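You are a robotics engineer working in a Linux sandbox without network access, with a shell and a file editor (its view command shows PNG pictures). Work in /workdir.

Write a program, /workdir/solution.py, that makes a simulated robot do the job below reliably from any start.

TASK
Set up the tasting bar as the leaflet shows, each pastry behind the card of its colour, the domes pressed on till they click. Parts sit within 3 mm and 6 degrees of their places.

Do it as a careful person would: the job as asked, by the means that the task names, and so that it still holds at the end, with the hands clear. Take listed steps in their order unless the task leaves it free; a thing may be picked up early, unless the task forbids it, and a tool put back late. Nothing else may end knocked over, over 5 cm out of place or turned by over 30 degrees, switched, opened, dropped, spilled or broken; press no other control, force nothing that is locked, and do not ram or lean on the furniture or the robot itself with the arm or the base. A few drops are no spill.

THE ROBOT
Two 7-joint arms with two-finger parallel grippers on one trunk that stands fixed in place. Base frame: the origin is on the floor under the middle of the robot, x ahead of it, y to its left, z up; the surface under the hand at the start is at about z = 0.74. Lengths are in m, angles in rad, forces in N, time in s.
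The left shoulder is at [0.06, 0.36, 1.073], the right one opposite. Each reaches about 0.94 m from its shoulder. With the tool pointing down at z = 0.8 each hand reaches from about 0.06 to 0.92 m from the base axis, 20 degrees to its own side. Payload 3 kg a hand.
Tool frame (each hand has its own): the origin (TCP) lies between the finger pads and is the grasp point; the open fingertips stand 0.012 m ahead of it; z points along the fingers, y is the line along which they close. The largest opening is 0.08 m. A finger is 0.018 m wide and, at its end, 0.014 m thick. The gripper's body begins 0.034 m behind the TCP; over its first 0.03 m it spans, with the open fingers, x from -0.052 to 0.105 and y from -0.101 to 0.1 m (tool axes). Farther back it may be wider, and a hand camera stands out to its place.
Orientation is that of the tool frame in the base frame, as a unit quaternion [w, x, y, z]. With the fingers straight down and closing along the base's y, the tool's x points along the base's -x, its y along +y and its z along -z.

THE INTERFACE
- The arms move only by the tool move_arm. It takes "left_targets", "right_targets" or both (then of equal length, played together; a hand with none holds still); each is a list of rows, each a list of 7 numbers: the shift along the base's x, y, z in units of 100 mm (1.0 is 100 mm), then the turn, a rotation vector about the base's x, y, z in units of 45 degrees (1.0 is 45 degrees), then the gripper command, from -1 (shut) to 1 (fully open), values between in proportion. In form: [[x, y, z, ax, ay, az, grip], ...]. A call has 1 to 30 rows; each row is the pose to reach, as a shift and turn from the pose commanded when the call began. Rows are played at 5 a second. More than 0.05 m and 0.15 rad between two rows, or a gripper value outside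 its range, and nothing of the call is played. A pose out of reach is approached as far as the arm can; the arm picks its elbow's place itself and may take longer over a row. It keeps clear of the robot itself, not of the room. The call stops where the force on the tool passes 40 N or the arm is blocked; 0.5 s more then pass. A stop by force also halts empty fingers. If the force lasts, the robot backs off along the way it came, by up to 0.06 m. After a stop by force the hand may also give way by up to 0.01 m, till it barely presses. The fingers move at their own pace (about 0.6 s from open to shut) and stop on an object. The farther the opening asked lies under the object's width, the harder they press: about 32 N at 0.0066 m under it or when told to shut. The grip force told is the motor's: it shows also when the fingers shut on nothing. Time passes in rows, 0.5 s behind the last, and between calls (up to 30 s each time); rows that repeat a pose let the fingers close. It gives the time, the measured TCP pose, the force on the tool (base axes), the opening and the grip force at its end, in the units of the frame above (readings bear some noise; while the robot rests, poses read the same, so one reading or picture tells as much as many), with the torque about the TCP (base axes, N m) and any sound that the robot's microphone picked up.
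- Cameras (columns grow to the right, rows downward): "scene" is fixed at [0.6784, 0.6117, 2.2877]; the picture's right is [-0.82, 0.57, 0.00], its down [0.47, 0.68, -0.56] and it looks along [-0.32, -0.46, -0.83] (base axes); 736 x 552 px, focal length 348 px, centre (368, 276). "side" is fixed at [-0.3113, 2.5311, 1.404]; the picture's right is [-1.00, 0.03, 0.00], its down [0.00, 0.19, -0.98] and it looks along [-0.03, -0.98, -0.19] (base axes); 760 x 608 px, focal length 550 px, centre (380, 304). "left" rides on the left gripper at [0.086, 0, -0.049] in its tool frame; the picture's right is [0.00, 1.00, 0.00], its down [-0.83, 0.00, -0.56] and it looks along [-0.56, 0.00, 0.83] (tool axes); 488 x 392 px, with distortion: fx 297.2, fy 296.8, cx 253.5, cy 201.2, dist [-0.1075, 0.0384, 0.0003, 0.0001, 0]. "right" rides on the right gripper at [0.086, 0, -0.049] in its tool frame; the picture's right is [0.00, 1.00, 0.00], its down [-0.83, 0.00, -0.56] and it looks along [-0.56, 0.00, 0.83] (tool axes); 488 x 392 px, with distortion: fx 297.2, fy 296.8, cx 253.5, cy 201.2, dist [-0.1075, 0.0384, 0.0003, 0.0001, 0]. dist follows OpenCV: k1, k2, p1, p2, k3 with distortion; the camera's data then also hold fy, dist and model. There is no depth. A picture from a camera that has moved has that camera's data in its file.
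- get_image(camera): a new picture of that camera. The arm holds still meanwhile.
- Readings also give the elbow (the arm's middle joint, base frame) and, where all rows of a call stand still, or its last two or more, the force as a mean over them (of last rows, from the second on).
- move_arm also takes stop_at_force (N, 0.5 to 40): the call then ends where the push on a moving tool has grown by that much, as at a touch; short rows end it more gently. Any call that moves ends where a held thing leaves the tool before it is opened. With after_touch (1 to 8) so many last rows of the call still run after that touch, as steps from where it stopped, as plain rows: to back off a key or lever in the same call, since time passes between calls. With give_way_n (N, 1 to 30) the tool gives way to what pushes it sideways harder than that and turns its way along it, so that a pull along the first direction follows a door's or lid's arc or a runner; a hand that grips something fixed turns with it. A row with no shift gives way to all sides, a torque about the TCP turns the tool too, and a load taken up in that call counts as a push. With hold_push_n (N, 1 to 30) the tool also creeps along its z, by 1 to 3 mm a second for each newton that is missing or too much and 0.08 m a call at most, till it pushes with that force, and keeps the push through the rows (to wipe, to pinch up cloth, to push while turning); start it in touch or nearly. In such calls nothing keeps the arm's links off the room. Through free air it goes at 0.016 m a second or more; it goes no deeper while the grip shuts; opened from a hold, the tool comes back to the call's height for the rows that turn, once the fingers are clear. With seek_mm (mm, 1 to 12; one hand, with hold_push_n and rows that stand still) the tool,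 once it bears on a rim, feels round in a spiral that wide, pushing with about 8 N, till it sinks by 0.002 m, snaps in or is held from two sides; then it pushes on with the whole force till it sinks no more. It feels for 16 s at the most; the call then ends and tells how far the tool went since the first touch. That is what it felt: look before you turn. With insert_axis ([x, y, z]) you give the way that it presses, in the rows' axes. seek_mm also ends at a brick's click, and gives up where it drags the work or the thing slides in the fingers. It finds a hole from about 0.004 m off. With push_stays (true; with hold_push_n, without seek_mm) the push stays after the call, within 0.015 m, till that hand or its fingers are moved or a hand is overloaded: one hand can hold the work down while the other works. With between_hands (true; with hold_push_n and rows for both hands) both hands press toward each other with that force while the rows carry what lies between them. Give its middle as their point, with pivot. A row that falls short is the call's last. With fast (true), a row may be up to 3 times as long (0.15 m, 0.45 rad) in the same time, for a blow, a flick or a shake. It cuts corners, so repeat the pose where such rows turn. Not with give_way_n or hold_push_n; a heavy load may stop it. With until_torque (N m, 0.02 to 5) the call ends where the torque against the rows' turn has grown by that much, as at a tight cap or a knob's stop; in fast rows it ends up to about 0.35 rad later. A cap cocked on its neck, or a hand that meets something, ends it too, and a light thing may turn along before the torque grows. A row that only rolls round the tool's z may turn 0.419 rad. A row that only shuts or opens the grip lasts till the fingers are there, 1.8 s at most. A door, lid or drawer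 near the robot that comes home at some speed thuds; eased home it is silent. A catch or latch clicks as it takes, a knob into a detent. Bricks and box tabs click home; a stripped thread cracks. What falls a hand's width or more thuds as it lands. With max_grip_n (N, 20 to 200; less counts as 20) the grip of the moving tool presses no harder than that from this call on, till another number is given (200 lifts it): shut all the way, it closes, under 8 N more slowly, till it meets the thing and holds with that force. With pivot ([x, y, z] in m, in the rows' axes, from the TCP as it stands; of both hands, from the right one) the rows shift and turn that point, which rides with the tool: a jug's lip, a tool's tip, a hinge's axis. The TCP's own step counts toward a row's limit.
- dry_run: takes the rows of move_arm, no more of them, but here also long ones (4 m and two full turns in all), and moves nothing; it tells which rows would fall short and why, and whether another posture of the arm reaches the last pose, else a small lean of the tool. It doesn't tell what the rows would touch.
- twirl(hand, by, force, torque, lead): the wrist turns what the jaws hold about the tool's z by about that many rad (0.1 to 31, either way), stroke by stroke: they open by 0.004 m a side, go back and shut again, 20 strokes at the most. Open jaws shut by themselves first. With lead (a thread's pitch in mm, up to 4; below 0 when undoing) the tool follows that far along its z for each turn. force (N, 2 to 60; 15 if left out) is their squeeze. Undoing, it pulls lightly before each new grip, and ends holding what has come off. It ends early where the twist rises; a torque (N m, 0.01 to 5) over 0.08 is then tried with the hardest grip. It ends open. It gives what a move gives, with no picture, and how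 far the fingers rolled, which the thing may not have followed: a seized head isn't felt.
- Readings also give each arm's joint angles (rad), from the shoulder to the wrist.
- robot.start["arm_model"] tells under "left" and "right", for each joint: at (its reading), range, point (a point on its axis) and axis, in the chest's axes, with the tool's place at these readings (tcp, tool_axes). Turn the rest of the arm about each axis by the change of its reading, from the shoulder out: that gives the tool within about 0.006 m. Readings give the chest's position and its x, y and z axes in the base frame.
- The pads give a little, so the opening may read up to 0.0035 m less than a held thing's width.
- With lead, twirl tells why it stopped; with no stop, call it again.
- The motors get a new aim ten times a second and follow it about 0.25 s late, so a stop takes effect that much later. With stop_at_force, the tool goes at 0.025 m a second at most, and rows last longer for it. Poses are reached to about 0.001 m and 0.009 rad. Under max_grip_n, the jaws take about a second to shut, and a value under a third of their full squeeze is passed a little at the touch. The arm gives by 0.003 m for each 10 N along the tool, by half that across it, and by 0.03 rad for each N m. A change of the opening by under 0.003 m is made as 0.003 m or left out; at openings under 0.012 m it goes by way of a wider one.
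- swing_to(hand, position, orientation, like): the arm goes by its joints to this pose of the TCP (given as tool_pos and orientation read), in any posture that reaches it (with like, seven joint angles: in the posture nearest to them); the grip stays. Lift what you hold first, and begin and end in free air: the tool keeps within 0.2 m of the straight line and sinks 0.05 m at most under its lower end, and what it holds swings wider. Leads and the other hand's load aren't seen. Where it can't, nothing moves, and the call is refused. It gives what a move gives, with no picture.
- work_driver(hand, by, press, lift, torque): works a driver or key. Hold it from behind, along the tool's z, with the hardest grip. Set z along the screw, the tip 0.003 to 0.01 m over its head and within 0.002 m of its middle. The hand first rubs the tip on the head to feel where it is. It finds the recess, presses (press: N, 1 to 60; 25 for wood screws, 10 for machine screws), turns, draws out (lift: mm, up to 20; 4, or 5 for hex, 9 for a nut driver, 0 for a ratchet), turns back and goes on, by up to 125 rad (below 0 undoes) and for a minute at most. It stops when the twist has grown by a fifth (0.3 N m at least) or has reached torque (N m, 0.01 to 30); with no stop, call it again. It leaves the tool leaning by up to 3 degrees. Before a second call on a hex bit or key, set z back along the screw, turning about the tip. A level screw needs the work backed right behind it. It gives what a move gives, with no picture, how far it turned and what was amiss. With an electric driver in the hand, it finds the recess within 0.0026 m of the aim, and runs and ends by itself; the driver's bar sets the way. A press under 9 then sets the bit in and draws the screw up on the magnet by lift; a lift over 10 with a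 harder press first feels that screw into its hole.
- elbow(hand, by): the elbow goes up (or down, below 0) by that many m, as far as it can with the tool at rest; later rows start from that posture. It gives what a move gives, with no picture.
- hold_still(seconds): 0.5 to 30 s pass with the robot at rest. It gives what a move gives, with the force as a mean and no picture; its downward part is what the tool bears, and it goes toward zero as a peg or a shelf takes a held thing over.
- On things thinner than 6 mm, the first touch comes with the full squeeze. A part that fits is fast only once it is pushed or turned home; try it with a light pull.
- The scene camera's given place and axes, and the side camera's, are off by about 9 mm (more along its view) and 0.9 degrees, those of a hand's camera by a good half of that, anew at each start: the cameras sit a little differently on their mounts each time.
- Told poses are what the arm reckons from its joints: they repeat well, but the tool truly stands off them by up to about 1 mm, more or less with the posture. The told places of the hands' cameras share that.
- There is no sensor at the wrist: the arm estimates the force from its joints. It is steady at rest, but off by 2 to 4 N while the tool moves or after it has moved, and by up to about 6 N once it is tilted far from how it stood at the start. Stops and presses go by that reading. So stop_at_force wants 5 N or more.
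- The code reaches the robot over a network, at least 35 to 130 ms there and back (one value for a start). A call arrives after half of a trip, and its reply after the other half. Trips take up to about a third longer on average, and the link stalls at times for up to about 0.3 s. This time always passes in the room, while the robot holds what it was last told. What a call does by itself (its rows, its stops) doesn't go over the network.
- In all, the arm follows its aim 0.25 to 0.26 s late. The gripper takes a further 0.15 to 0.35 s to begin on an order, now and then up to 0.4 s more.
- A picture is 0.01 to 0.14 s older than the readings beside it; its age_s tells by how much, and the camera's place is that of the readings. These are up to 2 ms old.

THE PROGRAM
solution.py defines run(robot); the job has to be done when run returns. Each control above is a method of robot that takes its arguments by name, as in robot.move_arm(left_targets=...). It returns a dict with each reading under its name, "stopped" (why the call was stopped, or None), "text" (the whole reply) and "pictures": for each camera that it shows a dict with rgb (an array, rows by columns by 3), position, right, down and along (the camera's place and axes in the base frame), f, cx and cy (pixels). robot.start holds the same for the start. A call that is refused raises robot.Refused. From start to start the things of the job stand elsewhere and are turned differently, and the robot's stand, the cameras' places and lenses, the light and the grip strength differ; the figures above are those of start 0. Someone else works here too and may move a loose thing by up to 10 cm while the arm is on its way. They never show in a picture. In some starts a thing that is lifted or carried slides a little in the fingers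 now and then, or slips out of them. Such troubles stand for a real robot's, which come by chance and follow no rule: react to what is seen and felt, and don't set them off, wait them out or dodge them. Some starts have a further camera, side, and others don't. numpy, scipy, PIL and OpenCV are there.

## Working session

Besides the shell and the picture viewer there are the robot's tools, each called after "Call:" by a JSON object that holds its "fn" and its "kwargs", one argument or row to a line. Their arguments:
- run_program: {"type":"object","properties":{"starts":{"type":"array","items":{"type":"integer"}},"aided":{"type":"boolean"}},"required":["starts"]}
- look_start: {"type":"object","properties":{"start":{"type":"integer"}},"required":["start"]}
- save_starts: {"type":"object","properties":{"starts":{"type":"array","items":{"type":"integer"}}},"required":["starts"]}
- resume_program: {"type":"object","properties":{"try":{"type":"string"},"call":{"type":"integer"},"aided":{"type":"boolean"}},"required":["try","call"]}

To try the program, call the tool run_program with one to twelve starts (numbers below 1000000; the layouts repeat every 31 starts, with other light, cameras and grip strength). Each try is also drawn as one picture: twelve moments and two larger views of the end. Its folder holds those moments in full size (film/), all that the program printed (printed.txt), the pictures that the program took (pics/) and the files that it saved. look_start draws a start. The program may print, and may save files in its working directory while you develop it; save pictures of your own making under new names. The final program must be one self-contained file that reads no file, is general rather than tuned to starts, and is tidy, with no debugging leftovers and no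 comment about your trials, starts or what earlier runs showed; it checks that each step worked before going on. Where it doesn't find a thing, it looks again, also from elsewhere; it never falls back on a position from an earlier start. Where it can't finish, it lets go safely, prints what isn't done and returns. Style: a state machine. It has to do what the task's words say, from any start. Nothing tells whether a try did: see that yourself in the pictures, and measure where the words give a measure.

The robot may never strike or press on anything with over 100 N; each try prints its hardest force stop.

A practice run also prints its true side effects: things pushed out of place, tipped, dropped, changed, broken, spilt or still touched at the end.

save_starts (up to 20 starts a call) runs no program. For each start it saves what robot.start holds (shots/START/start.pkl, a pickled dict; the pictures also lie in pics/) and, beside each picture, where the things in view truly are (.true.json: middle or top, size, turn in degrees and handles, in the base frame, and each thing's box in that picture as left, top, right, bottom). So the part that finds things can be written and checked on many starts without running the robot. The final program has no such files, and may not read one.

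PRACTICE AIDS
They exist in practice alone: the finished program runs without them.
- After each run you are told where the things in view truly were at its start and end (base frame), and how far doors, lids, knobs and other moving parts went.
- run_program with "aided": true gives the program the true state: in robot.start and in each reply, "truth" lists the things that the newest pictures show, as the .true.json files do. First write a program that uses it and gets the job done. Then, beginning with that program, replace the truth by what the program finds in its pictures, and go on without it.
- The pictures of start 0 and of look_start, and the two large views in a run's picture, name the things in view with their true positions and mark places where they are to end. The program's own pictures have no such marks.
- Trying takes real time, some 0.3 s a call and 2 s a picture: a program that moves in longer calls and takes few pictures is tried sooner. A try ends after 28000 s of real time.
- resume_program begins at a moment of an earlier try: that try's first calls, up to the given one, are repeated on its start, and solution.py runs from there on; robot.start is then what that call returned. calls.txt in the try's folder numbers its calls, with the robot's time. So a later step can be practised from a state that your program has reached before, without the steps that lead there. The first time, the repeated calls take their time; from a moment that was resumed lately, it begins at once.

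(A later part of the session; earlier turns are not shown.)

```bash
cd /workdir; cat dev/src/50_job.py
```

```text
# ---------------------------------------------------------------- the job

# Survey poses of the left hand (x, y, z, yaw, pitch in degrees); the right hand takes their mirror images.
# The second round looks from elsewhere.
SURVEYS = (((0.42, 0.48, 1.12, 0, 15), (0.68, 0.42, 1.12, 0, 5), (0.66, 0.07, 1.12, 10, 5),
            (0.45, 0.08, 1.12, 0, 15), (0.63, 0.08, 1.03, -110, 10), (0.60, 0.0, 1.0, 45, 10)),
           ((0.40, 0.52, 1.04, 60, 10), (0.62, 0.56, 1.04, 70, 10), (0.70, 0.32, 1.04, -170, -10),
            (0.68, 0.12, 1.06, -60, 10), (0.42, 0.22, 1.02, -50, 10)))
MOST_TRIES, MOST_MISSES, MOST_NUDGES, MOST_SURVEYS = 9, 18, 5, 30
TOUCH, MOST_PRESS = 5.0, 33.0
SOFT_SINK = 0.004
CENTRED = 0.0013        # a pastry farther off the middle of its cup is nudged there


class State(Enum):
    SURVEY = auto()
    CHOOSE = auto()
    APPROACH = auto()
    GRASP = auto()
    CARRY = auto()
    AIM = auto()
    INSERT = auto()
    PRESS = auto()
    RELEASE = auto()
    CHECK = auto()
    CENTRE = auto()
    PUT_BACK = auto()
    FINISH = auto()
    DONE = auto()


class Job:
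    """The state machine: each state is the method of its name and returns the next state."""

    def __init__(self, robot):
        self.link = Link(robot)
        self.arms = [Arm(self.link, 'left'), Arm(self.link, 'right')]
        self.scene = Scene()
        self.surveys = 0
        self.rounds, self.views = 0, []     # survey rounds and their views since anything was last touched
        self.lost_at = None                 # where to look more closely in the next survey
        self.tries, self.nudges, self.failed_plans, self.given_up = Counter(), Counter(), [], set()
        self.doubted = set()                # seats at which the board seemed moved
        self.plan = self.arm = self.part = None
        self.seat = self.fallbacks = None   # where the part is taken, and where it can be put back
        self.held = None                    # its frame in the tool, while it is held
        self.held_share = None              # how well its outline fitted there at best
        self.board = None                   # the board as this hand's camera has it
        self.known_poses = {}               # tool poses that are known to have the part at a seat
        self.overview = None                # the part as seen from over it
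        self.goal = self.misses = self.spiral = None

    def run(self):
        state = State.SURVEY
        while state is not State.DONE:
            try:
                state = getattr(self, state.name.lower())()
            except self.link.robot.Refused as refusal:
                print('The robot refused:', refusal)
                state = State.DONE if state is State.FINISH else State.FINISH
        for seat in self.scene.seats:
            if not self.scene.is_filled(seat):
                print('Not done:', seat)

    # ---- helpers

    @property
    def grip(self):
        return self.plan.hold.grip

    def travel(self, arm, goal):
        """Takes the hand, with what it holds, to the goal by a clear way. Returns whether it got there."""
        load = (self.part, self.held) if self.held and arm is self.arm else ()
        route = find_route(arm, arm.pose, goal, self.scene.solids(), hand_body(arm.opening, *load))
        return bool(route) and arm.can_follow(route) and arm.move(*route)

    def park(self, arms):
        for arm in arms:
            is_parked = np.linalg.norm(arm.pose[:3] - arm.park[:3]) < 0.02 or self.travel(arm, arm.park)
            if not is_parked:
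                arm.rise(max(0.03, 0.98 - arm.pose[2]))
                is_parked = self.travel(arm, arm.park)
            if arm.twist > 0.15 if is_parked else arm.pose[2] > 0.95:
                arm.swing_home()

    def look_round(self, arm):
        """Views from the survey's poses and from round the place where a part was lost."""
        self.park(self.arms)
        arm.set_opening(FULL_OPENING)
        poses = [pose_at((x, y * arm.side, z), yaw * arm.side * DEG, pitch * DEG)
                 for x, y, z, yaw, pitch in SURVEYS[self.rounds % len(SURVEYS)]]
        if self.lost_at is not None and arm is self.arm:
            x, y = self.lost_at[:2] - arm.shoulder[:2]
            poses += [pose_at((*self.lost_at[:2], TABLE_Z + 0.2), math.atan2(y, x) + yaw * DEG, 10 * DEG) for yaw in (-60, 0, 60)]
        return [arm.look() for pose in poses if self.travel(arm, pose)]

    def find_board(self):
        """Finds the board and calibrates both cameras on it."""
        own_views = [[view for view in self.views if view.camera is arm.camera] for arm in self.arms]
        if not all(own_views):
            return
        for views in own_views:
            views[0].camera.correction[:3] = find_pads(views)
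            for view in views:
                view.update()
        coarse = spot_board(self.views)
        fits = [calibrate(views, coarse) for views in own_views] if coarse else []
        if fits and min(fit.share for fit in fits) > 0.3:
            a, b = (fit.frame for fit in fits)
            self.scene.board = upright((*(a.origin + b.origin)[:2] / 2, TABLE_Z), a.yaw + wrap(b.yaw - a.yaw) / 2)

    def adopt(self, plan):
        """Makes this the present plan, if there is one."""
        if plan:
            self.plan, self.arm, self.part, self.seat = plan, plan.arm, plan.part, plan.seat
        return bool(plan)

    def go_over_part(self):
        """Takes the other hand away and this one, open, over the part. Returns whether it got there."""
        arm = self.arm
        self.rounds, self.views = 0, []
        self.park(other for other in self.arms if other is not arm or arm.twist > 0.45)
        if arm.asked_opening != self.grip.opening:
            arm.set_opening(self.grip.opening)
        return self.travel(arm, raised(self.plan.pick, LOOK_HEIGHT))

    def fail(self, what):
        """Counts a failed try on the present part."""
        print(f'{self.part}: {what}')
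        self.tries[self.part] += 1
        self.failed_plans.append(self.plan)

    def lose(self, what):
        """Backs off and has the part looked for."""
        self.fail(what)
        if self.part.frame:
            self.scene.mistaken.append((self.part, self.part.middle(self.part.frame)))
        self.held = self.part.frame = self.part.seat = None
        self.lost_at = self.arm.pose[:3]
        self.arm.rise(max(0.05, TABLE_Z + self.part.height + 0.1 - self.arm.pose[2]))
        return State.SURVEY

    def aim_hand(self, frame):
        """Notes that the part stands at this frame and sets the goal so that the planned hold fits it."""
        hold, pick = self.plan.hold.frame, self.plan.pick
        planned = tool_frame(pick) @ hold
        self.part.frame = self.part.like(frame, planned)
        self.goal = tool_pose(self.part.frame @ hold.inverse(), pick[3])

    def close_on_part(self):
        arm, part = self.arm, self.part
        if part.is_soft:
            arm.set_opening(self.grip.width + 0.004, max_grip_n=part.grip_force)
            arm.cradle([self.grip.width - 0.0013] * 2 + [self.grip.width] * 2, SOFT_SINK)
        else:
            arm.set_opening(0.0, max_grip_n=part.grip_force)
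        pose = arm.pose
        self.held = tool_frame(pose_at(pose, self.goal[3], pose[4], self.goal[5])).inverse() @ part.frame
        self.held.origin[1], self.held_share = self.plan.hold.frame.origin[1], SURE_SHARE

    def feels_part(self):
        return not self.arm.is_shut and self.arm.squeeze > 0.8

    def watch_part(self):
        """Looks at the held part and notes if it has slid. Returns the view, or None if the part is gone."""
        arm, part = self.arm, self.part
        view = arm.look()
        fit = measure_held(view, part, self.held, self.held_share)
        is_seen = fit.share > 0.4 and part.solids(fit.frame)[0].distance(view.tool.origin) < 0.009
        if not (self.feels_part() or part.is_soft and is_seen):
            if part.is_soft:
                arm.set_opening(self.grip.width - 0.003)
            if not self.feels_part():
                return None
        self.held, self.held_share = view.tool.inverse() @ fit.frame, max(self.held_share, fit.share)
        return view

    def watch_board(self, view, load):
        """Notes where this view has the board at the seat. Returns False if the board seems to have been moved."""
        scene, seat = self.scene, self.seat
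        fit = scene.measure_board(view, self.board, seat, load)
        if fit.share < 0.35 or apart(fit.frame(seat.frame.origin), scene.board(seat.frame.origin)) > SEAT_TOLERANCE:
            return seat in self.doubted or fit.count < 10 and self.board is not scene.board
        if fit.count > 25:
            self.board = fit.frame
        return True

    def sees_pastry_shifted(self, view):
        """Whether the pastry that the held dome is to cover has left the middle of its cup."""
        pastry = next(part for part in self.scene.parts if part.seat in self.seat.needs)
        fit, offset = self.scene.find_in_seat(view, self.board, pastry, pastry.seat)
        is_shifted = fit.share > SURE_SHARE and np.linalg.norm(offset) > 1.7 * CENTRED and self.nudges[pastry] < MOST_NUDGES
        if is_shifted:
            pastry.offset = offset
        return is_shifted

    def has_clicked(self):
        return any('snap' in sound or 'click' in sound for sound in self.link.sounds)

    def set_down_here(self):
        """Lowers the held part until it touches something."""
        self.arm.lower(raised(self.arm.pose, TABLE_Z - self.part.lowest(self.arm.tool @ self.held)), TOUCH)
        self.seat = Spot(self.arm.tool @ self.held)

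    # ---- states

    def survey(self):
        """Looks over the whole table with both hands and finds the board, the leaflet and the parts."""
        scene = self.scene
        for arm in self.arms:
            self.views += self.look_round(arm)
        self.surveys, self.rounds, self.lost_at = self.surveys + 1, self.rounds + 1, None
        if scene.board:
            scene.find_board_again(self.views)
        else:
            self.find_board()
        if scene.board:
            scene.leaflet = find_leaflet(self.views) or scene.leaflet
            scene.review(self.views)
            scene.find_missing(self.views, self.surveys > 1, LEAST_MERIT / self.rounds)
        if self.rounds < len(SURVEYS) and not all(part.frame for part in scene.parts):
            return State.SURVEY
        return State.CHOOSE if scene.board else State.FINISH

    def choose(self):
        """Picks the next part of the first unfinished step, with a hand and a grip for it."""
        scene = self.scene
        for part in scene.parts:
            if (isinstance(part, Pastry) and part.seat and not scene.is_covered(part.seat)
                    and np.linalg.norm(part.offset) > CENTRED and self.nudges[part] < MOST_NUDGES):
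                self.nudges[part] += 1
                if self.adopt(centring_plan(scene, self.arms, part)):
                    return State.CENTRE
        may_survey = not self.rounds and self.surveys < MOST_SURVEYS
        waiting = [seat for seat in scene.open_seats() if seat not in self.given_up]
        if not waiting:
            return State.SURVEY if may_survey else State.FINISH
        step = [seat for seat in waiting if seat.kind is waiting[0].kind]
        loose = [part for part in scene.parts if part.frame and not part.seat and self.tries[part] < MOST_TRIES]
        jobs = [(part, seat) for seat in step for part in loose if seat.takes(part)]
        plan = next_plan(scene, self.arms, jobs, self.failed_plans)
        if jobs and not plan:
            plan = clearing_plan(scene, self.arms, jobs, [part for part in loose if part.stands_free], self.failed_plans)
        if self.adopt(plan):
            self.tries[self.part] += isinstance(self.seat, Spot)
            return State.APPROACH
        if may_survey:
            return State.SURVEY
        self.given_up.update(step)
        return State.CHOOSE

    def approach(self):
        """Goes over the part and looks where it is now."""
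        arm, part, scene = self.arm, self.part, self.scene
        if not self.go_over_part():
            self.fail('the hand did not get over it')
            return State.CHOOSE
        self.overview = arm.look()
        frame = part.frame if scene.is_hidden(part, self.overview) else scene.find_near(part, [self.overview], part.frame, 0.015)
        if frame is None:
            return self.lose('not where it was')
        if apart(frame.origin, part.frame.origin) > 0.005:
            self.tries[part] += 1
            part.frame = frame
            return State.CHOOSE
        self.aim_hand(frame)
        return State.GRASP

    def grasp(self):
        """Goes down round the part, looks at it once more, closes the fingers and lifts it."""
        arm, part, scene = self.arm, self.part, self.scene
        over = SOFT_SINK * part.is_soft
        arm.move(raised(self.goal, LOOK_HEIGHT - 0.005))
        if arm.lower(raised(self.goal, over), TOUCH) > 0.002:
            return self.lose('the hand met something on its way down')
        view = arm.look()
        self.fallbacks = scene.fallback_spots(part)
        if not scene.is_hidden(part, view):
            fit = scene.measure(part, [view], part.frame, may_turn=False, rise=0.0005)
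            if fit.share < 0.35 or apart(fit.frame.origin, part.frame.origin) > 0.005:
                return self.lose('not between the fingers')
            self.aim_hand(scene.measure(part, [self.overview, view], fit.frame, (6, 3, 2), may_turn=False, rise=0.001).frame)
        arm.move(raised(self.goal, over))
        if self.grip.tips == SKIM:
            arm.lower(raised(self.goal, -2 * SKIM), TOUCH, 0.001)
        self.close_on_part()
        if not part.is_soft and abs(arm.opening - self.grip.width) > 0.004:
            arm.set_opening(self.grip.opening)
            return self.lose('missed by the fingers')
        self.known_poses = {spot: [self.goal] for spot in self.fallbacks if apart(spot.frame.origin, part.frame.origin) < 0.006}
        self.known_poses[self.seat] = [self.plan.place]
        part.frame = None
        arm.rise(0.03, speed=0.05)
        return State.CARRY if self.watch_part() else self.lose('slipped out')

    def carry(self):
        """Takes the part over its place."""
        arm, part, scene = self.arm, self.part, self.scene
        options = stances(arm, part, self.held, self.seat.release_frame(scene.board), release_opening(self.grip), scene.solids())
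        options.sort(key=lambda stance: stance.cost + part.flip_cost * stance.flipped + travel_cost(arm.pose, stance.pose))
        self.board, self.misses, self.spiral = scene.board, 0, 0
        for pose in [stance.pose for stance in options[:6]] + self.known_poses.get(self.seat, []):
            if self.travel(arm, raised(pose, LOOK_HEIGHT)):
                return State.AIM
            if not self.watch_part():
                return self.lose('slipped out')
        self.fail('no way to its place')
        return State.PUT_BACK

    def aim(self):
        """Measures the part in the fingers and the board, and brings the part close over its place."""
        arm, part, seat = self.arm, self.part, self.seat
        for is_close in (False, True)[self.misses > 0:]:
            view = self.watch_part()
            if not view:
                return self.lose('slipped out')
            now = arm.tool @ self.held
            if isinstance(seat, Seat) and not self.watch_board(view, part.solids(now)):
                self.doubted.add(seat)
                self.fail('the board is not where it was')
                return State.PUT_BACK
            if isinstance(seat, Seat) and isinstance(part, Dome) and not is_close and self.sees_pastry_shifted(view):
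                self.fail('the pastry has shifted')
                return State.PUT_BACK
            board = self.board
            if isinstance(seat, Seat) and isinstance(part, (Pastry, Dome)):
                board = self.scene.centre_on_cup(view.without(part.solids(now) * part.is_soft), board, seat)
            self.goal = tool_pose(part.like(seat.release_frame(board), now) @ self.held.inverse(), arm.yaw)
            if not is_close:
                arm.move(raised(self.goal, arm.pose[2] - self.goal[2] - 0.003))
                arm.lower(raised(self.goal, seat.depth + 0.012), TOUCH + 1)
        return State.INSERT

    def insert(self):
        """Lowers the part into its place; after each landing on the rim, at the next point of a small spiral."""
        arm, part, seat = self.arm, self.part, self.seat
        angle, radius = 2.4 * self.spiral, 0.0006 * self.spiral ** 0.6
        goal = self.goal + [radius * math.cos(angle), radius * math.sin(angle), 0, 0, 0, 0]
        self.link.sounds.clear()
        arm.lower(raised(goal, seat.depth + 0.004), TOUCH + 1)
        beyond = 0.0 if part.is_soft else 0.02      # all but a soft part are lowered until they touch
        left = arm.lower(raised(goal, -beyond), TOUCH + 1, 0.002 if seat.depth else 0.001) - beyond
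        if not part.is_soft and not self.feels_part():
            return self.lose('slipped out')
        is_dome = isinstance(part, Dome) and isinstance(seat, Seat)
        if not seat.depth or left < 0.45 * seat.depth or is_dome and self.has_clicked():
            return State.PRESS if is_dome else State.RELEASE
        self.misses, self.spiral, self.held_share = self.misses + 1, self.spiral + 1, SURE_SHARE
        if left > seat.depth + 0.002:       # it touched early, so it has slid down in the fingers
            self.spiral = 0
        if left > seat.depth - 0.002:       # it stands on the rim, which tells how high it sits in the fingers
            self.held = arm.tool.inverse() @ Frame((seat.depth - left) * UP) @ arm.tool @ self.held
        arm.rise(seat.depth + 0.006)
        if self.misses < MOST_MISSES:
            return State.AIM
        self.fail('does not go in')
        arm.rise(0.03)
        return State.PUT_BACK

    def press(self):
        """Presses the dome down until it clicks. If the hand leans or it won't click, leaves it for a new grip."""
        arm = self.arm
        for _ in range(24 if abs(self.goal[4]) < 24 * DEG else 0):
            if self.has_clicked() or arm.push > MOST_PRESS:
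                break
            arm.nudge(-0.0015 * UP)
        arm.nudge(0.0003 * max(0.0, arm.push - 2) * UP)
        if not self.has_clicked():
            self.fail('has not clicked')
            self.seat = Spot(self.seat.release_frame(self.board))
        return State.RELEASE

    def release(self):
        """Opens the fingers and takes the hand up."""
        self.arm.set_opening(release_opening(self.grip))
        self.held = None
        self.arm.rise(LOOK_HEIGHT)
        return State.CHECK

    def check(self):
        """Looks whether the part stands where it was to go."""
        part, seat, scene = self.part, self.seat, self.scene
        view = self.arm.look()
        if isinstance(seat, Spot):
            part.frame = scene.find_near(part, [view], seat.frame, 0.015)
            if not part.frame:
                return self.lose('did not stay where it was set down')
            part.is_askew = part.frame.tilt > LEVEL
            return State.CHOOSE if seat is self.plan.seat else State.SURVEY
        self.watch_board(view, part.solids(self.board @ seat.frame))
        fit, offset = scene.find_in_seat(view, self.board, part, seat)
        if fit.share < 0.35 or np.linalg.norm(offset) > SEAT_TOLERANCE + part.play:
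            return self.lose('is not in its place')
        scene.put(part, seat, offset)
        return State.CHOOSE

    def centre(self):
        """Nudges a pastry to the middle of its cup: the fingers close there until both just touch it."""
        arm, part, seat, scene = self.arm, self.part, self.seat, self.scene
        if not self.go_over_part():
            return State.CHOOSE
        view, self.board = arm.look().without(part.solids(Frame(part.offset) @ part.frame)), scene.board
        if not self.watch_board(view, []):
            self.doubted.add(seat)
            return State.SURVEY
        self.aim_hand(scene.centre_on_cup(view, self.board, seat) @ seat.frame)
        arm.move(raised(self.goal, 0.02))
        if arm.lower(self.goal, TOUCH, 0.002) < 0.003:
            arm.set_opening(self.grip.width, max_grip_n=part.grip_force)
        return State.RELEASE

    def put_back(self):
        """Chooses where to set down a part that can't be brought to its place."""
        if self.fallbacks:
            self.seat = self.fallbacks.pop(0)
            return State.CARRY
        self.set_down_here()
        return State.RELEASE

    def finish(self):
        """Sets down what is still held and takes both hands away."""
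        if self.held:
            self.set_down_here()
            self.release()
        self.park(self.arms)
        return State.DONE


def run(robot):
    Job(robot).run()
```

```bash
cd /workdir; cat dev/src/00_head.py dev/src/02_parts.py dev/src/05_arm.py dev/src/35_reach.py
```

```text
"""Sets up the tasting bar: cups, pastries, domes, cards, toothpick pot, rods and sign, in the leaflet's order.

The hand cameras are calibrated on the finger pads and the board. Parts are spotted by colour and measured by
fitting their outlines; a planner picks the hand, the grip and a clear path; a state machine does and checks each step.
"""
import copy
import itertools
import math
from collections import Counter, namedtuple
from enum import Enum, auto

import cv2
import numpy as np
from scipy.optimize import least_squares
from scipy.spatial.transform import Rotation

DEG = math.pi / 180
UP = np.array([0.0, 0.0, 1.0])
TOOL_DOWN = np.diag([-1.0, 1.0, -1.0])


# ---------------------------------------------------------------- geometry (metres, radians)

def unit(v):
    v = np.asarray(v, float)
    return v / np.maximum(np.linalg.norm(v, axis=-1, keepdims=True), 1e-12)


def wrap(angle, period=2 * math.pi):
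    return (angle + period / 2) % period - period / 2


def turn(rotation_vector):
    return cv2.Rodrigues(np.array(rotation_vector, float))[0]


def corners(x, y, z):
    return np.array(list(itertools.product(x, y, z)), float)


class Frame:
    """A place and three axes. Calling it takes points from its own axes to those it is given in."""

    def __init__(self, origin, axes=np.eye(3)):
        self.origin, self.axes = np.array(origin, float), axes

    def __call__(self, points):
        return np.asarray(points, float) @ self.axes.T + self.origin

    def __matmul__(self, other):
        return Frame(self(other.origin), self.axes @ other.axes)

    def local(self, points):
        return (np.asarray(points, float) - self.origin) @ self.axes

    def inverse(self):
        return Frame(-self.origin @ self.axes, self.axes.T)

    def moved(self, change):
        """This frame after a shift and a turn (six numbers) in its own axes."""
        return self @ Frame(change[:3], turn(change[3:]))

    @property
    def yaw(self):
        return math.atan2(self.axes[1, 0], self.axes[0, 0])

    @property
    def tilt(self):
        return math.acos(np.clip(self.axes[2, 2], -1, 1))


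def upright(place, yaw=0.0):
    return Frame(place, turn(yaw * UP))


def like(frame, other):
    """The frame, or the one turned half round its z, whichever points more like the other."""
    return frame if frame.axes[:, 0] @ other.axes[:, 0] >= 0 else frame.moved((0, 0, 0, 0, 0, math.pi))


def apart(a, b):
    """The distance of two places as seen from above."""
    return math.hypot(a[0] - b[0], a[1] - b[1])


def pose_at(point, yaw, pitch=0.0, roll=0.0):
    """A tool pose. Yaw counts whole turns; pitch leans the tool about its closing axis, camera side up."""
    return np.array([point[0], point[1], point[2], yaw, pitch, roll], float)


def tool_axes(poses):
    return Rotation.from_euler('ZYX', np.asarray(poses)[..., 3:]).as_matrix() @ TOOL_DOWN


def tool_frame(pose):
    return Frame(pose[:3], tool_axes(pose))


def tool_pose(frame, near_yaw):
    yaw, pitch, roll = Rotation.from_matrix(frame.axes @ TOOL_DOWN).as_euler('ZYX')
    return pose_at(frame.origin, near_yaw + wrap(yaw - near_yaw), pitch, roll)


def raised(poses, by):
    return poses + np.array([0, 0, by, 0, 0, 0])


# ---------------------------------------------------------------- the table and the board

TABLE_Z = 0.74
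WORK_X, WORK_Y = (0.22, 1.02), (-0.74, 0.78)

# The board's x runs from left to right as its front shows it, its y from the front to the back.
BOARD_HALF, BOARD_TOP = (0.2, 0.0725), 0.03
WELL_X, WELL_Y = (-0.145, -0.067, 0.011, 0.089), -0.0005
SLOT_Y = -0.0525
POT_WELL_X = 0.165
HOLE_X, HOLE_Y = (-0.1, 0.1), 0.0545
FLAVOURS = ('green', 'yellow', 'purple', 'brown')       # from left to right, as the leaflet shows them


class Solid:
    """An upright box with rounded corners in its frame; without half widths it is a cylinder."""

    def __init__(self, frame, half, radius, low, high):
        self.frame, self.half, self.radius, self.low, self.high = frame, half, radius, low, high
        angle = np.arange(12) * math.pi / 6
        ring = radius * np.c_[np.cos(angle), np.sin(angle), 0 * angle]
        box = corners({-half[0], half[0]}, {-half[1], half[1]}, (low, high))
        self.hull = frame((box[:, None] + ring).reshape(-1, 3))
        self.bounds = self.hull.min(axis=0), self.hull.max(axis=0)

    def distance(self, points):
        p = self.frame.local(points)
        x, y = np.abs(p[..., 0]) - self.half[0], np.abs(p[..., 1]) - self.half[1]
        side = np.hypot(np.maximum(x, 0), np.maximum(y, 0)) + np.minimum(np.maximum(x, y), 0) - self.radius
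        end = np.maximum(self.low - p[..., 2], p[..., 2] - self.high)
        return np.hypot(np.maximum(side, 0), np.maximum(end, 0)) + np.minimum(np.maximum(side, end), 0)


# ---------------------------------------------------------------- the arms

ROWS_A_SECOND, MOST_ROWS = 5, 30
FULL_OPENING = 0.08
PLAIN_POSTURE = [-0.32, -0.4, 0.0, 2.3, 0.0, 1.45, -0.32]


class Link:
    """The connection to the robot; keeps the newest readings and the sounds heard."""

    def __init__(self, robot):
        self.robot, self.readings, self.sounds = robot, robot.start, []

    def call(self, control, **arguments):
        reply = getattr(self.robot, control)(**arguments)
        if 'left_tool_pos' in reply:
            self.readings = reply
        if reply.get('heard'):
            self.sounds.append(str(reply['heard']))
        return reply


class Arm:
    """One arm with its gripper and its hand camera."""

    def __init__(self, link, name):
        self.link, self.name = link, name
        self.side = 1.0 if name == 'left' else -1.0
        start = link.robot.start
        model = start['arm_model'][name]
        self.shoulder = np.array(start['chest position']) + model['point'][0]
        self.yaw_range = model['range'][6]
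        self.yaw, self.asked_opening, self.camera = 0.0, FULL_OPENING, None
        self.park = pose_at((0.42, 0.48 * self.side, 1.12), 0.0, 15 * DEG)

    def read(self, what):
        return np.array(self.link.readings[f'{self.name}_{what}'], float)

    @property
    def tool(self):
        return Frame(self.read('tool_pos'), Rotation.from_quat(np.roll(self.read('orientation'), -1)).as_matrix())

    @property
    def pose(self):
        return tool_pose(self.tool, self.yaw)

    @property
    def opening(self):
        return float(self.read('grip_width'))

    @property
    def is_shut(self):
        return self.opening < 0.0015

    @property
    def push(self):
        """The upward force on the tool."""
        return float(self.read('ft_force')[2])

    @property
    def squeeze(self):
        return float(self.read('grasp_force'))

    @property
    def twist(self):
        """The roll of the upper arm, which creeps away from zero as the hand goes round the table."""
        return abs(self.read('joint angles')[2])

    def swing_home(self):
        """Goes by the joints to the parking pose, in the arm's plain posture."""
        x, y, z, w = Rotation.from_matrix(tool_axes(self.park)).as_quat()
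        try:
            self.link.call('swing_to', hand=self.name, position=self.park[:3].tolist(), orientation=[w, x, y, z], like=PLAIN_POSTURE)
            self.yaw = self.park[3]
        except self.link.robot.Refused as refusal:
            print('The arm could not be parked:', refusal)

    def rows(self, shifts, turns, openings=None):
        openings = np.full(len(shifts), self.asked_opening) if openings is None else np.array(openings)
        grips = np.clip(2 * openings / FULL_OPENING - 1, -1, 1)
        return {f'{self.name}_targets': np.c_[shifts * 10, turns / (45 * DEG), grips].tolist()}

    def rows_to(self, poses):
        tool = self.tool
        turns = Rotation.from_matrix(tool_axes(poses) @ tool.axes.T).as_rotvec()
        past_half_turn = np.abs(turns[:, 2] - (poses[:, 3] - self.pose[3])) > math.pi
        turns[past_half_turn] -= 2 * math.pi * unit(turns[past_half_turn])
        return self.rows(poses[:, :3] - tool.origin, turns)

    def play(self, poses, **options):
        """Plays these poses, one a row. Returns whether the arm got through them all."""
        calls = max(len(poses) / MOST_ROWS, np.ptp(np.array(poses)[:, 3]) / (130 * DEG))
        for part in np.array_split(np.array(poses), math.ceil(calls)):
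            reply = self.link.call('move_arm', **self.rows_to(part), **options)
            self.yaw = min(part[:, 3], key=lambda yaw: abs(wrap(yaw - self.pose[3])))
            if reply['stopped'] or 'out of reach' in reply['text']:
                return False
        return True

    def move(self, *waypoints, speed=0.18):
        """Goes through the waypoints in straight lines and comes to rest. Returns whether it got there."""
        poses = spaced([self.pose, *waypoints], speed / ROWS_A_SECOND, 0.125)
        return self.play(poses + [poses[-1]])

    def rise(self, by, speed=0.1):
        return self.move(raised(self.pose, by), speed=speed)

    def lower(self, goal, force, step=0.004):
        """Goes down to the goal until it is there or touches something; returns the height left.

        The force is estimated and may jump in free air, so a touch counts when it repeats at the same height.
        """
        last_stop = math.inf
        while True:
            height = self.pose[2] - goal[2]
            heights = np.linspace(height, 0, max(1, math.ceil(height / step)) + 1)[1:]
            arrived = self.play([raised(goal, z) for z in heights], stop_at_force=force)
            height = self.pose[2] - goal[2]
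            if arrived or height < 0.0012 or height > last_stop - 0.001 or self.is_shut:
                return height
            last_stop, goal = height, raised(self.pose, -height)

    def nudge(self, shift, **options):
        """Shifts the commanded pose, also while the tool presses on something."""
        shifts = np.outer([0.5, 1, 1], shift)
        return self.link.call('move_arm', **self.rows(shifts, 0 * shifts), **options)

    def set_opening(self, opening, **options):
        self.asked_opening = opening
        self.nudge(np.zeros(3), **options)

    def cradle(self, openings, sink):
        """Takes the fingers through these openings, one a row, while the tool sinks a little."""
        shifts = np.outer(np.minimum(np.arange(1, len(openings) + 1) / 2, 1), -sink * UP)
        self.asked_opening = openings[-1]
        self.link.call('move_arm', **self.rows(shifts, 0 * shifts, openings))

    def can_follow(self, waypoints):
        """Asks the robot whether the arm can go through these waypoints from where it is."""
        poses = [a + (b - a) * t for a, b in itertools.pairwise([self.pose, *waypoints])
                 for t in np.linspace(0, 1, math.ceil(abs(b[3] - a[3]) / (45 * DEG) + 1e-9) + 1)[1:]]
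        try:
            return 'fall short' not in self.link.call('dry_run', **self.rows_to(np.array(poses)))['text']
        except self.link.robot.Refused:
            return False

    def look(self):
        picture = self.link.call('get_image', camera=self.name)['pictures'][self.name]
        self.camera = self.camera or Camera(picture, self.tool)
        return View(picture, self.camera, self.opening)


def spaced(waypoints, shift_step, turn_step):
    """Poses along the waypoints, at most one step apart, with a soft start and stop on each leg."""
    poses = []
    for a, b in itertools.pairwise(waypoints):
        steps = max(np.linalg.norm(b[:3] - a[:3]) / shift_step, np.linalg.norm(b[3:] - a[3:]) / turn_step)
        weights = np.ones(1) if steps < 0.5 else np.r_[0.5, np.ones(math.ceil(steps - 1 + 1e-9)), 0.5]
        if steps > 0.01 or not poses:
            poses += [a + (b - a) * t for t in np.cumsum(weights) / weights.sum()]
    return poses


# ---------------------------------------------------------------- reach and clearance

FINGERTIP, FINGER_HALF = 0.0124, 0.009
UPPER_ARM, FOREARM, FOREARM_KINK = 0.3266, 0.3928, 12 * DEG
WRIST_BACK, WRIST_ASIDE, WRIST_RADIUS, WRIST_SWAY = 0.2104, 0.088, 0.056, 0.028


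def balls(x, y, z, radius):
    """Balls (x, y, z, radius) that fill the shell of a box."""
    lines = [np.linspace(low + radius, high - radius, max(1, math.ceil((high - low - 2 * radius) / (1.7 * radius)) + 1))
             if high - low > 2 * radius else np.array([(low + high) / 2]) for low, high in (x, y, z)]
    centres = corners(*lines)
    shell = np.any((centres == centres.min(axis=0)) | (centres == centres.max(axis=0)), axis=1)
    return np.c_[centres[shell], np.full(shell.sum(), radius)]


HAND = np.vstack([
    balls((-0.024, 0.024), (-0.106, 0.106), (-0.056, -0.031), 0.0125),
    balls((-0.034, 0.034), (-0.106, 0.106), (-0.12, -0.052), 0.034),
    balls((-0.058, -0.028), (-0.019, 0.019), (-0.088, -0.039), 0.012),
    balls((0.069, 0.112), (-0.02, 0.02), (-0.088, -0.043), 0.011),
    balls((0.03, 0.09), (-0.02, 0.02), (-0.11, -0.07), 0.02),
    balls((-0.075, 0.075), (-0.075, 0.075), (-0.15, -0.1), 0.025),
    balls((-0.048, 0.048), (-0.048, 0.048), (-0.3, -0.12), 0.048)])


def fingers(opening):
    inner = opening / 2
    finger = np.vstack([balls((-FINGER_HALF, FINGER_HALF), (inner, inner + 0.014), (-0.006, FINGERTIP), 0.0035),
                        balls((-0.01, 0.01), (inner + 0.004, inner + 0.02), (-0.02, -0.004), 0.008),
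                        balls((-0.011, 0.011), (inner + 0.006, inner + 0.028), (-0.04, -0.016), 0.011)])
    return np.vstack([finger, finger * [1, -1, 1, 1]])


def load_balls(part, held):
    """Balls round a part that sits at the frame `held` in the tool."""
    x, y = np.add(part.half, part.radius)
    shell = balls((-x, x), (-y, y), (0, part.height), 0.008)
    shell = shell[np.hypot(shell[:, 0], shell[:, 1]) < max(x, y) + (0.0 if part.radius else 1.0)]
    return np.c_[held(shell[:, :3]), shell[:, 3]]


def forearm_angle(length):
    """Between the forearm and the line from the wrist to the shoulder, which is this long."""
    return np.arccos(np.clip((FOREARM ** 2 + length ** 2 - UPPER_ARM ** 2) / (2 * FOREARM * length), -1, 1)) + FOREARM_KINK


def wrists(arm, poses):
    """Where the wrist is at each pose if the elbow is up."""
    back = -tool_axes(poses)[:, :, 2]
    wrist = on_axis = poses[:, :3] + WRIST_BACK * back
    for _ in range(2):
        line = unit(arm.shoulder - wrist)
        angle = forearm_angle(np.linalg.norm(arm.shoulder - wrist, axis=1))[:, None]
        forearm = line * np.cos(angle) + unit(UP - line * line[:, 2:]) * np.sin(angle)
        wrist = on_axis + WRIST_ASIDE * unit(forearm - back * np.sum(forearm * back, axis=1)[:, None])
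    return wrist


def ease(arm, poses):
    """How far each pose stays from the arm's limits: 1 or more is easy, 0 or less can't be held."""
    line = wrists(arm, poses) - arm.shoulder
    length, azimuth = np.linalg.norm(line, axis=1), np.arctan2(line[:, 1], line[:, 0])
    forearm_slope = forearm_angle(length) - np.arcsin(line[:, 2] / length)
    along = tool_axes(poses)[:, :, 2]
    tool_slope = np.arctan2(-along[:, 2], along[:, 0] * np.cos(azimuth) + along[:, 1] * np.sin(azimuth))
    roll = arm.side * (poses[:, 3] - azimuth)
    return np.min([(0.7165 - length) / 0.02, (length - 0.25) / 0.05, (tool_slope - forearm_slope - 5 * DEG) / (15 * DEG),
                   (roll - arm.yaw_range[0] - 8 * DEG) / (15 * DEG), (arm.yaw_range[1] - 8 * DEG - roll) / (15 * DEG)], axis=0)


def clearance(poses, body, solids, arm=None):
    """The gap, up to 25 mm, between the balls of a body at each pose and the solids or the table.

    With an arm, its wrist and the near end of its forearm count too.
    """
    centres = poses[:, None, :3] + np.einsum('nij,kj->nki', tool_axes(poses), body[:, :3])
    radii = body[:, 3]
    if arm:
        wrist = wrists(arm, poses)[:, None]
        inward = unit(arm.shoulder - wrist)
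        sway = np.cross(UP, inward) * np.array([-WRIST_SWAY, WRIST_SWAY])[:, None]
        centres = np.hstack([centres, wrist + sway, wrist + inward * np.array([0.07, 0.14])[:, None]])
        radii = np.r_[radii, [WRIST_RADIUS] * 4]
    radii = np.broadcast_to(radii, centres.shape[:2])
    bottoms = centres[..., 2] - radii
    gaps = np.minimum(bottoms - TABLE_Z, 0.025)
    span = (centres - radii[..., None]).min(axis=(0, 1)), (centres + radii[..., None]).max(axis=(0, 1))
    for solid in solids:
        low, high = solid.bounds[0] - 0.025, solid.bounds[1] + 0.025
        if np.any(low > span[1]) or np.any(high < span[0]):
            continue
        near = ((bottoms < high[2]) & (centres[..., 0] + radii > low[0]) & (centres[..., 0] - radii < high[0])
                & (centres[..., 1] + radii > low[1]) & (centres[..., 1] - radii < high[1]))
        gaps[near] = np.minimum(gaps[near], solid.distance(centres[near]) - radii[near])
    return gaps.min(axis=1)


def find_route(arm, start, goal, solids, body):
    """Waypoints from start to goal: up, across at the lowest height that is clear, and down. None if there are none."""
    def pulled_in(pose, pitch_share):
        inward = unit((arm.shoulder - pose[:3]) * [1, 1, 0])
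        distance = apart(pose, arm.shoulder)
        return np.r_[pose[:3] + (distance - np.clip(distance, 0.5, 0.66)) * inward, pose[3], pose[4:] * pitch_share]

    def is_clear(waypoints, margin):
        poses = np.array(spaced(waypoints, 0.015, 0.12))
        return ease(arm, poses).min() > least_ease and clearance(poses, body, solids, arm).min() > margin

    ends = np.array([start, goal])
    least_ease = min(0.0, ease(arm, ends).min() - 0.1)
    start_gap, goal_gap = np.minimum(clearance(ends, body, solids, arm) - 0.003, 0.002)
    for lift in (0.0, 0.015, 0.03, 0.05, 0.07, 0.09, 0.12, 0.15, 0.19, 0.24, 0.3):
        a, b = (raised(end, max(0.0, ends[:, 2].min() + lift - end[2])) for end in ends)
        if not (is_clear([start, a], start_gap) and is_clear([b, goal], goal_gap)):
            break
        for way in ([a, b], [a, raised(b, a[2] - b[2]), b], [a, pulled_in(a, 1), pulled_in(b, 1), b],
                    [a, pulled_in(a, 0), pulled_in(b, 0), b]):
            if is_clear(way, 0.014):
                return way + [goal]
    return None
```

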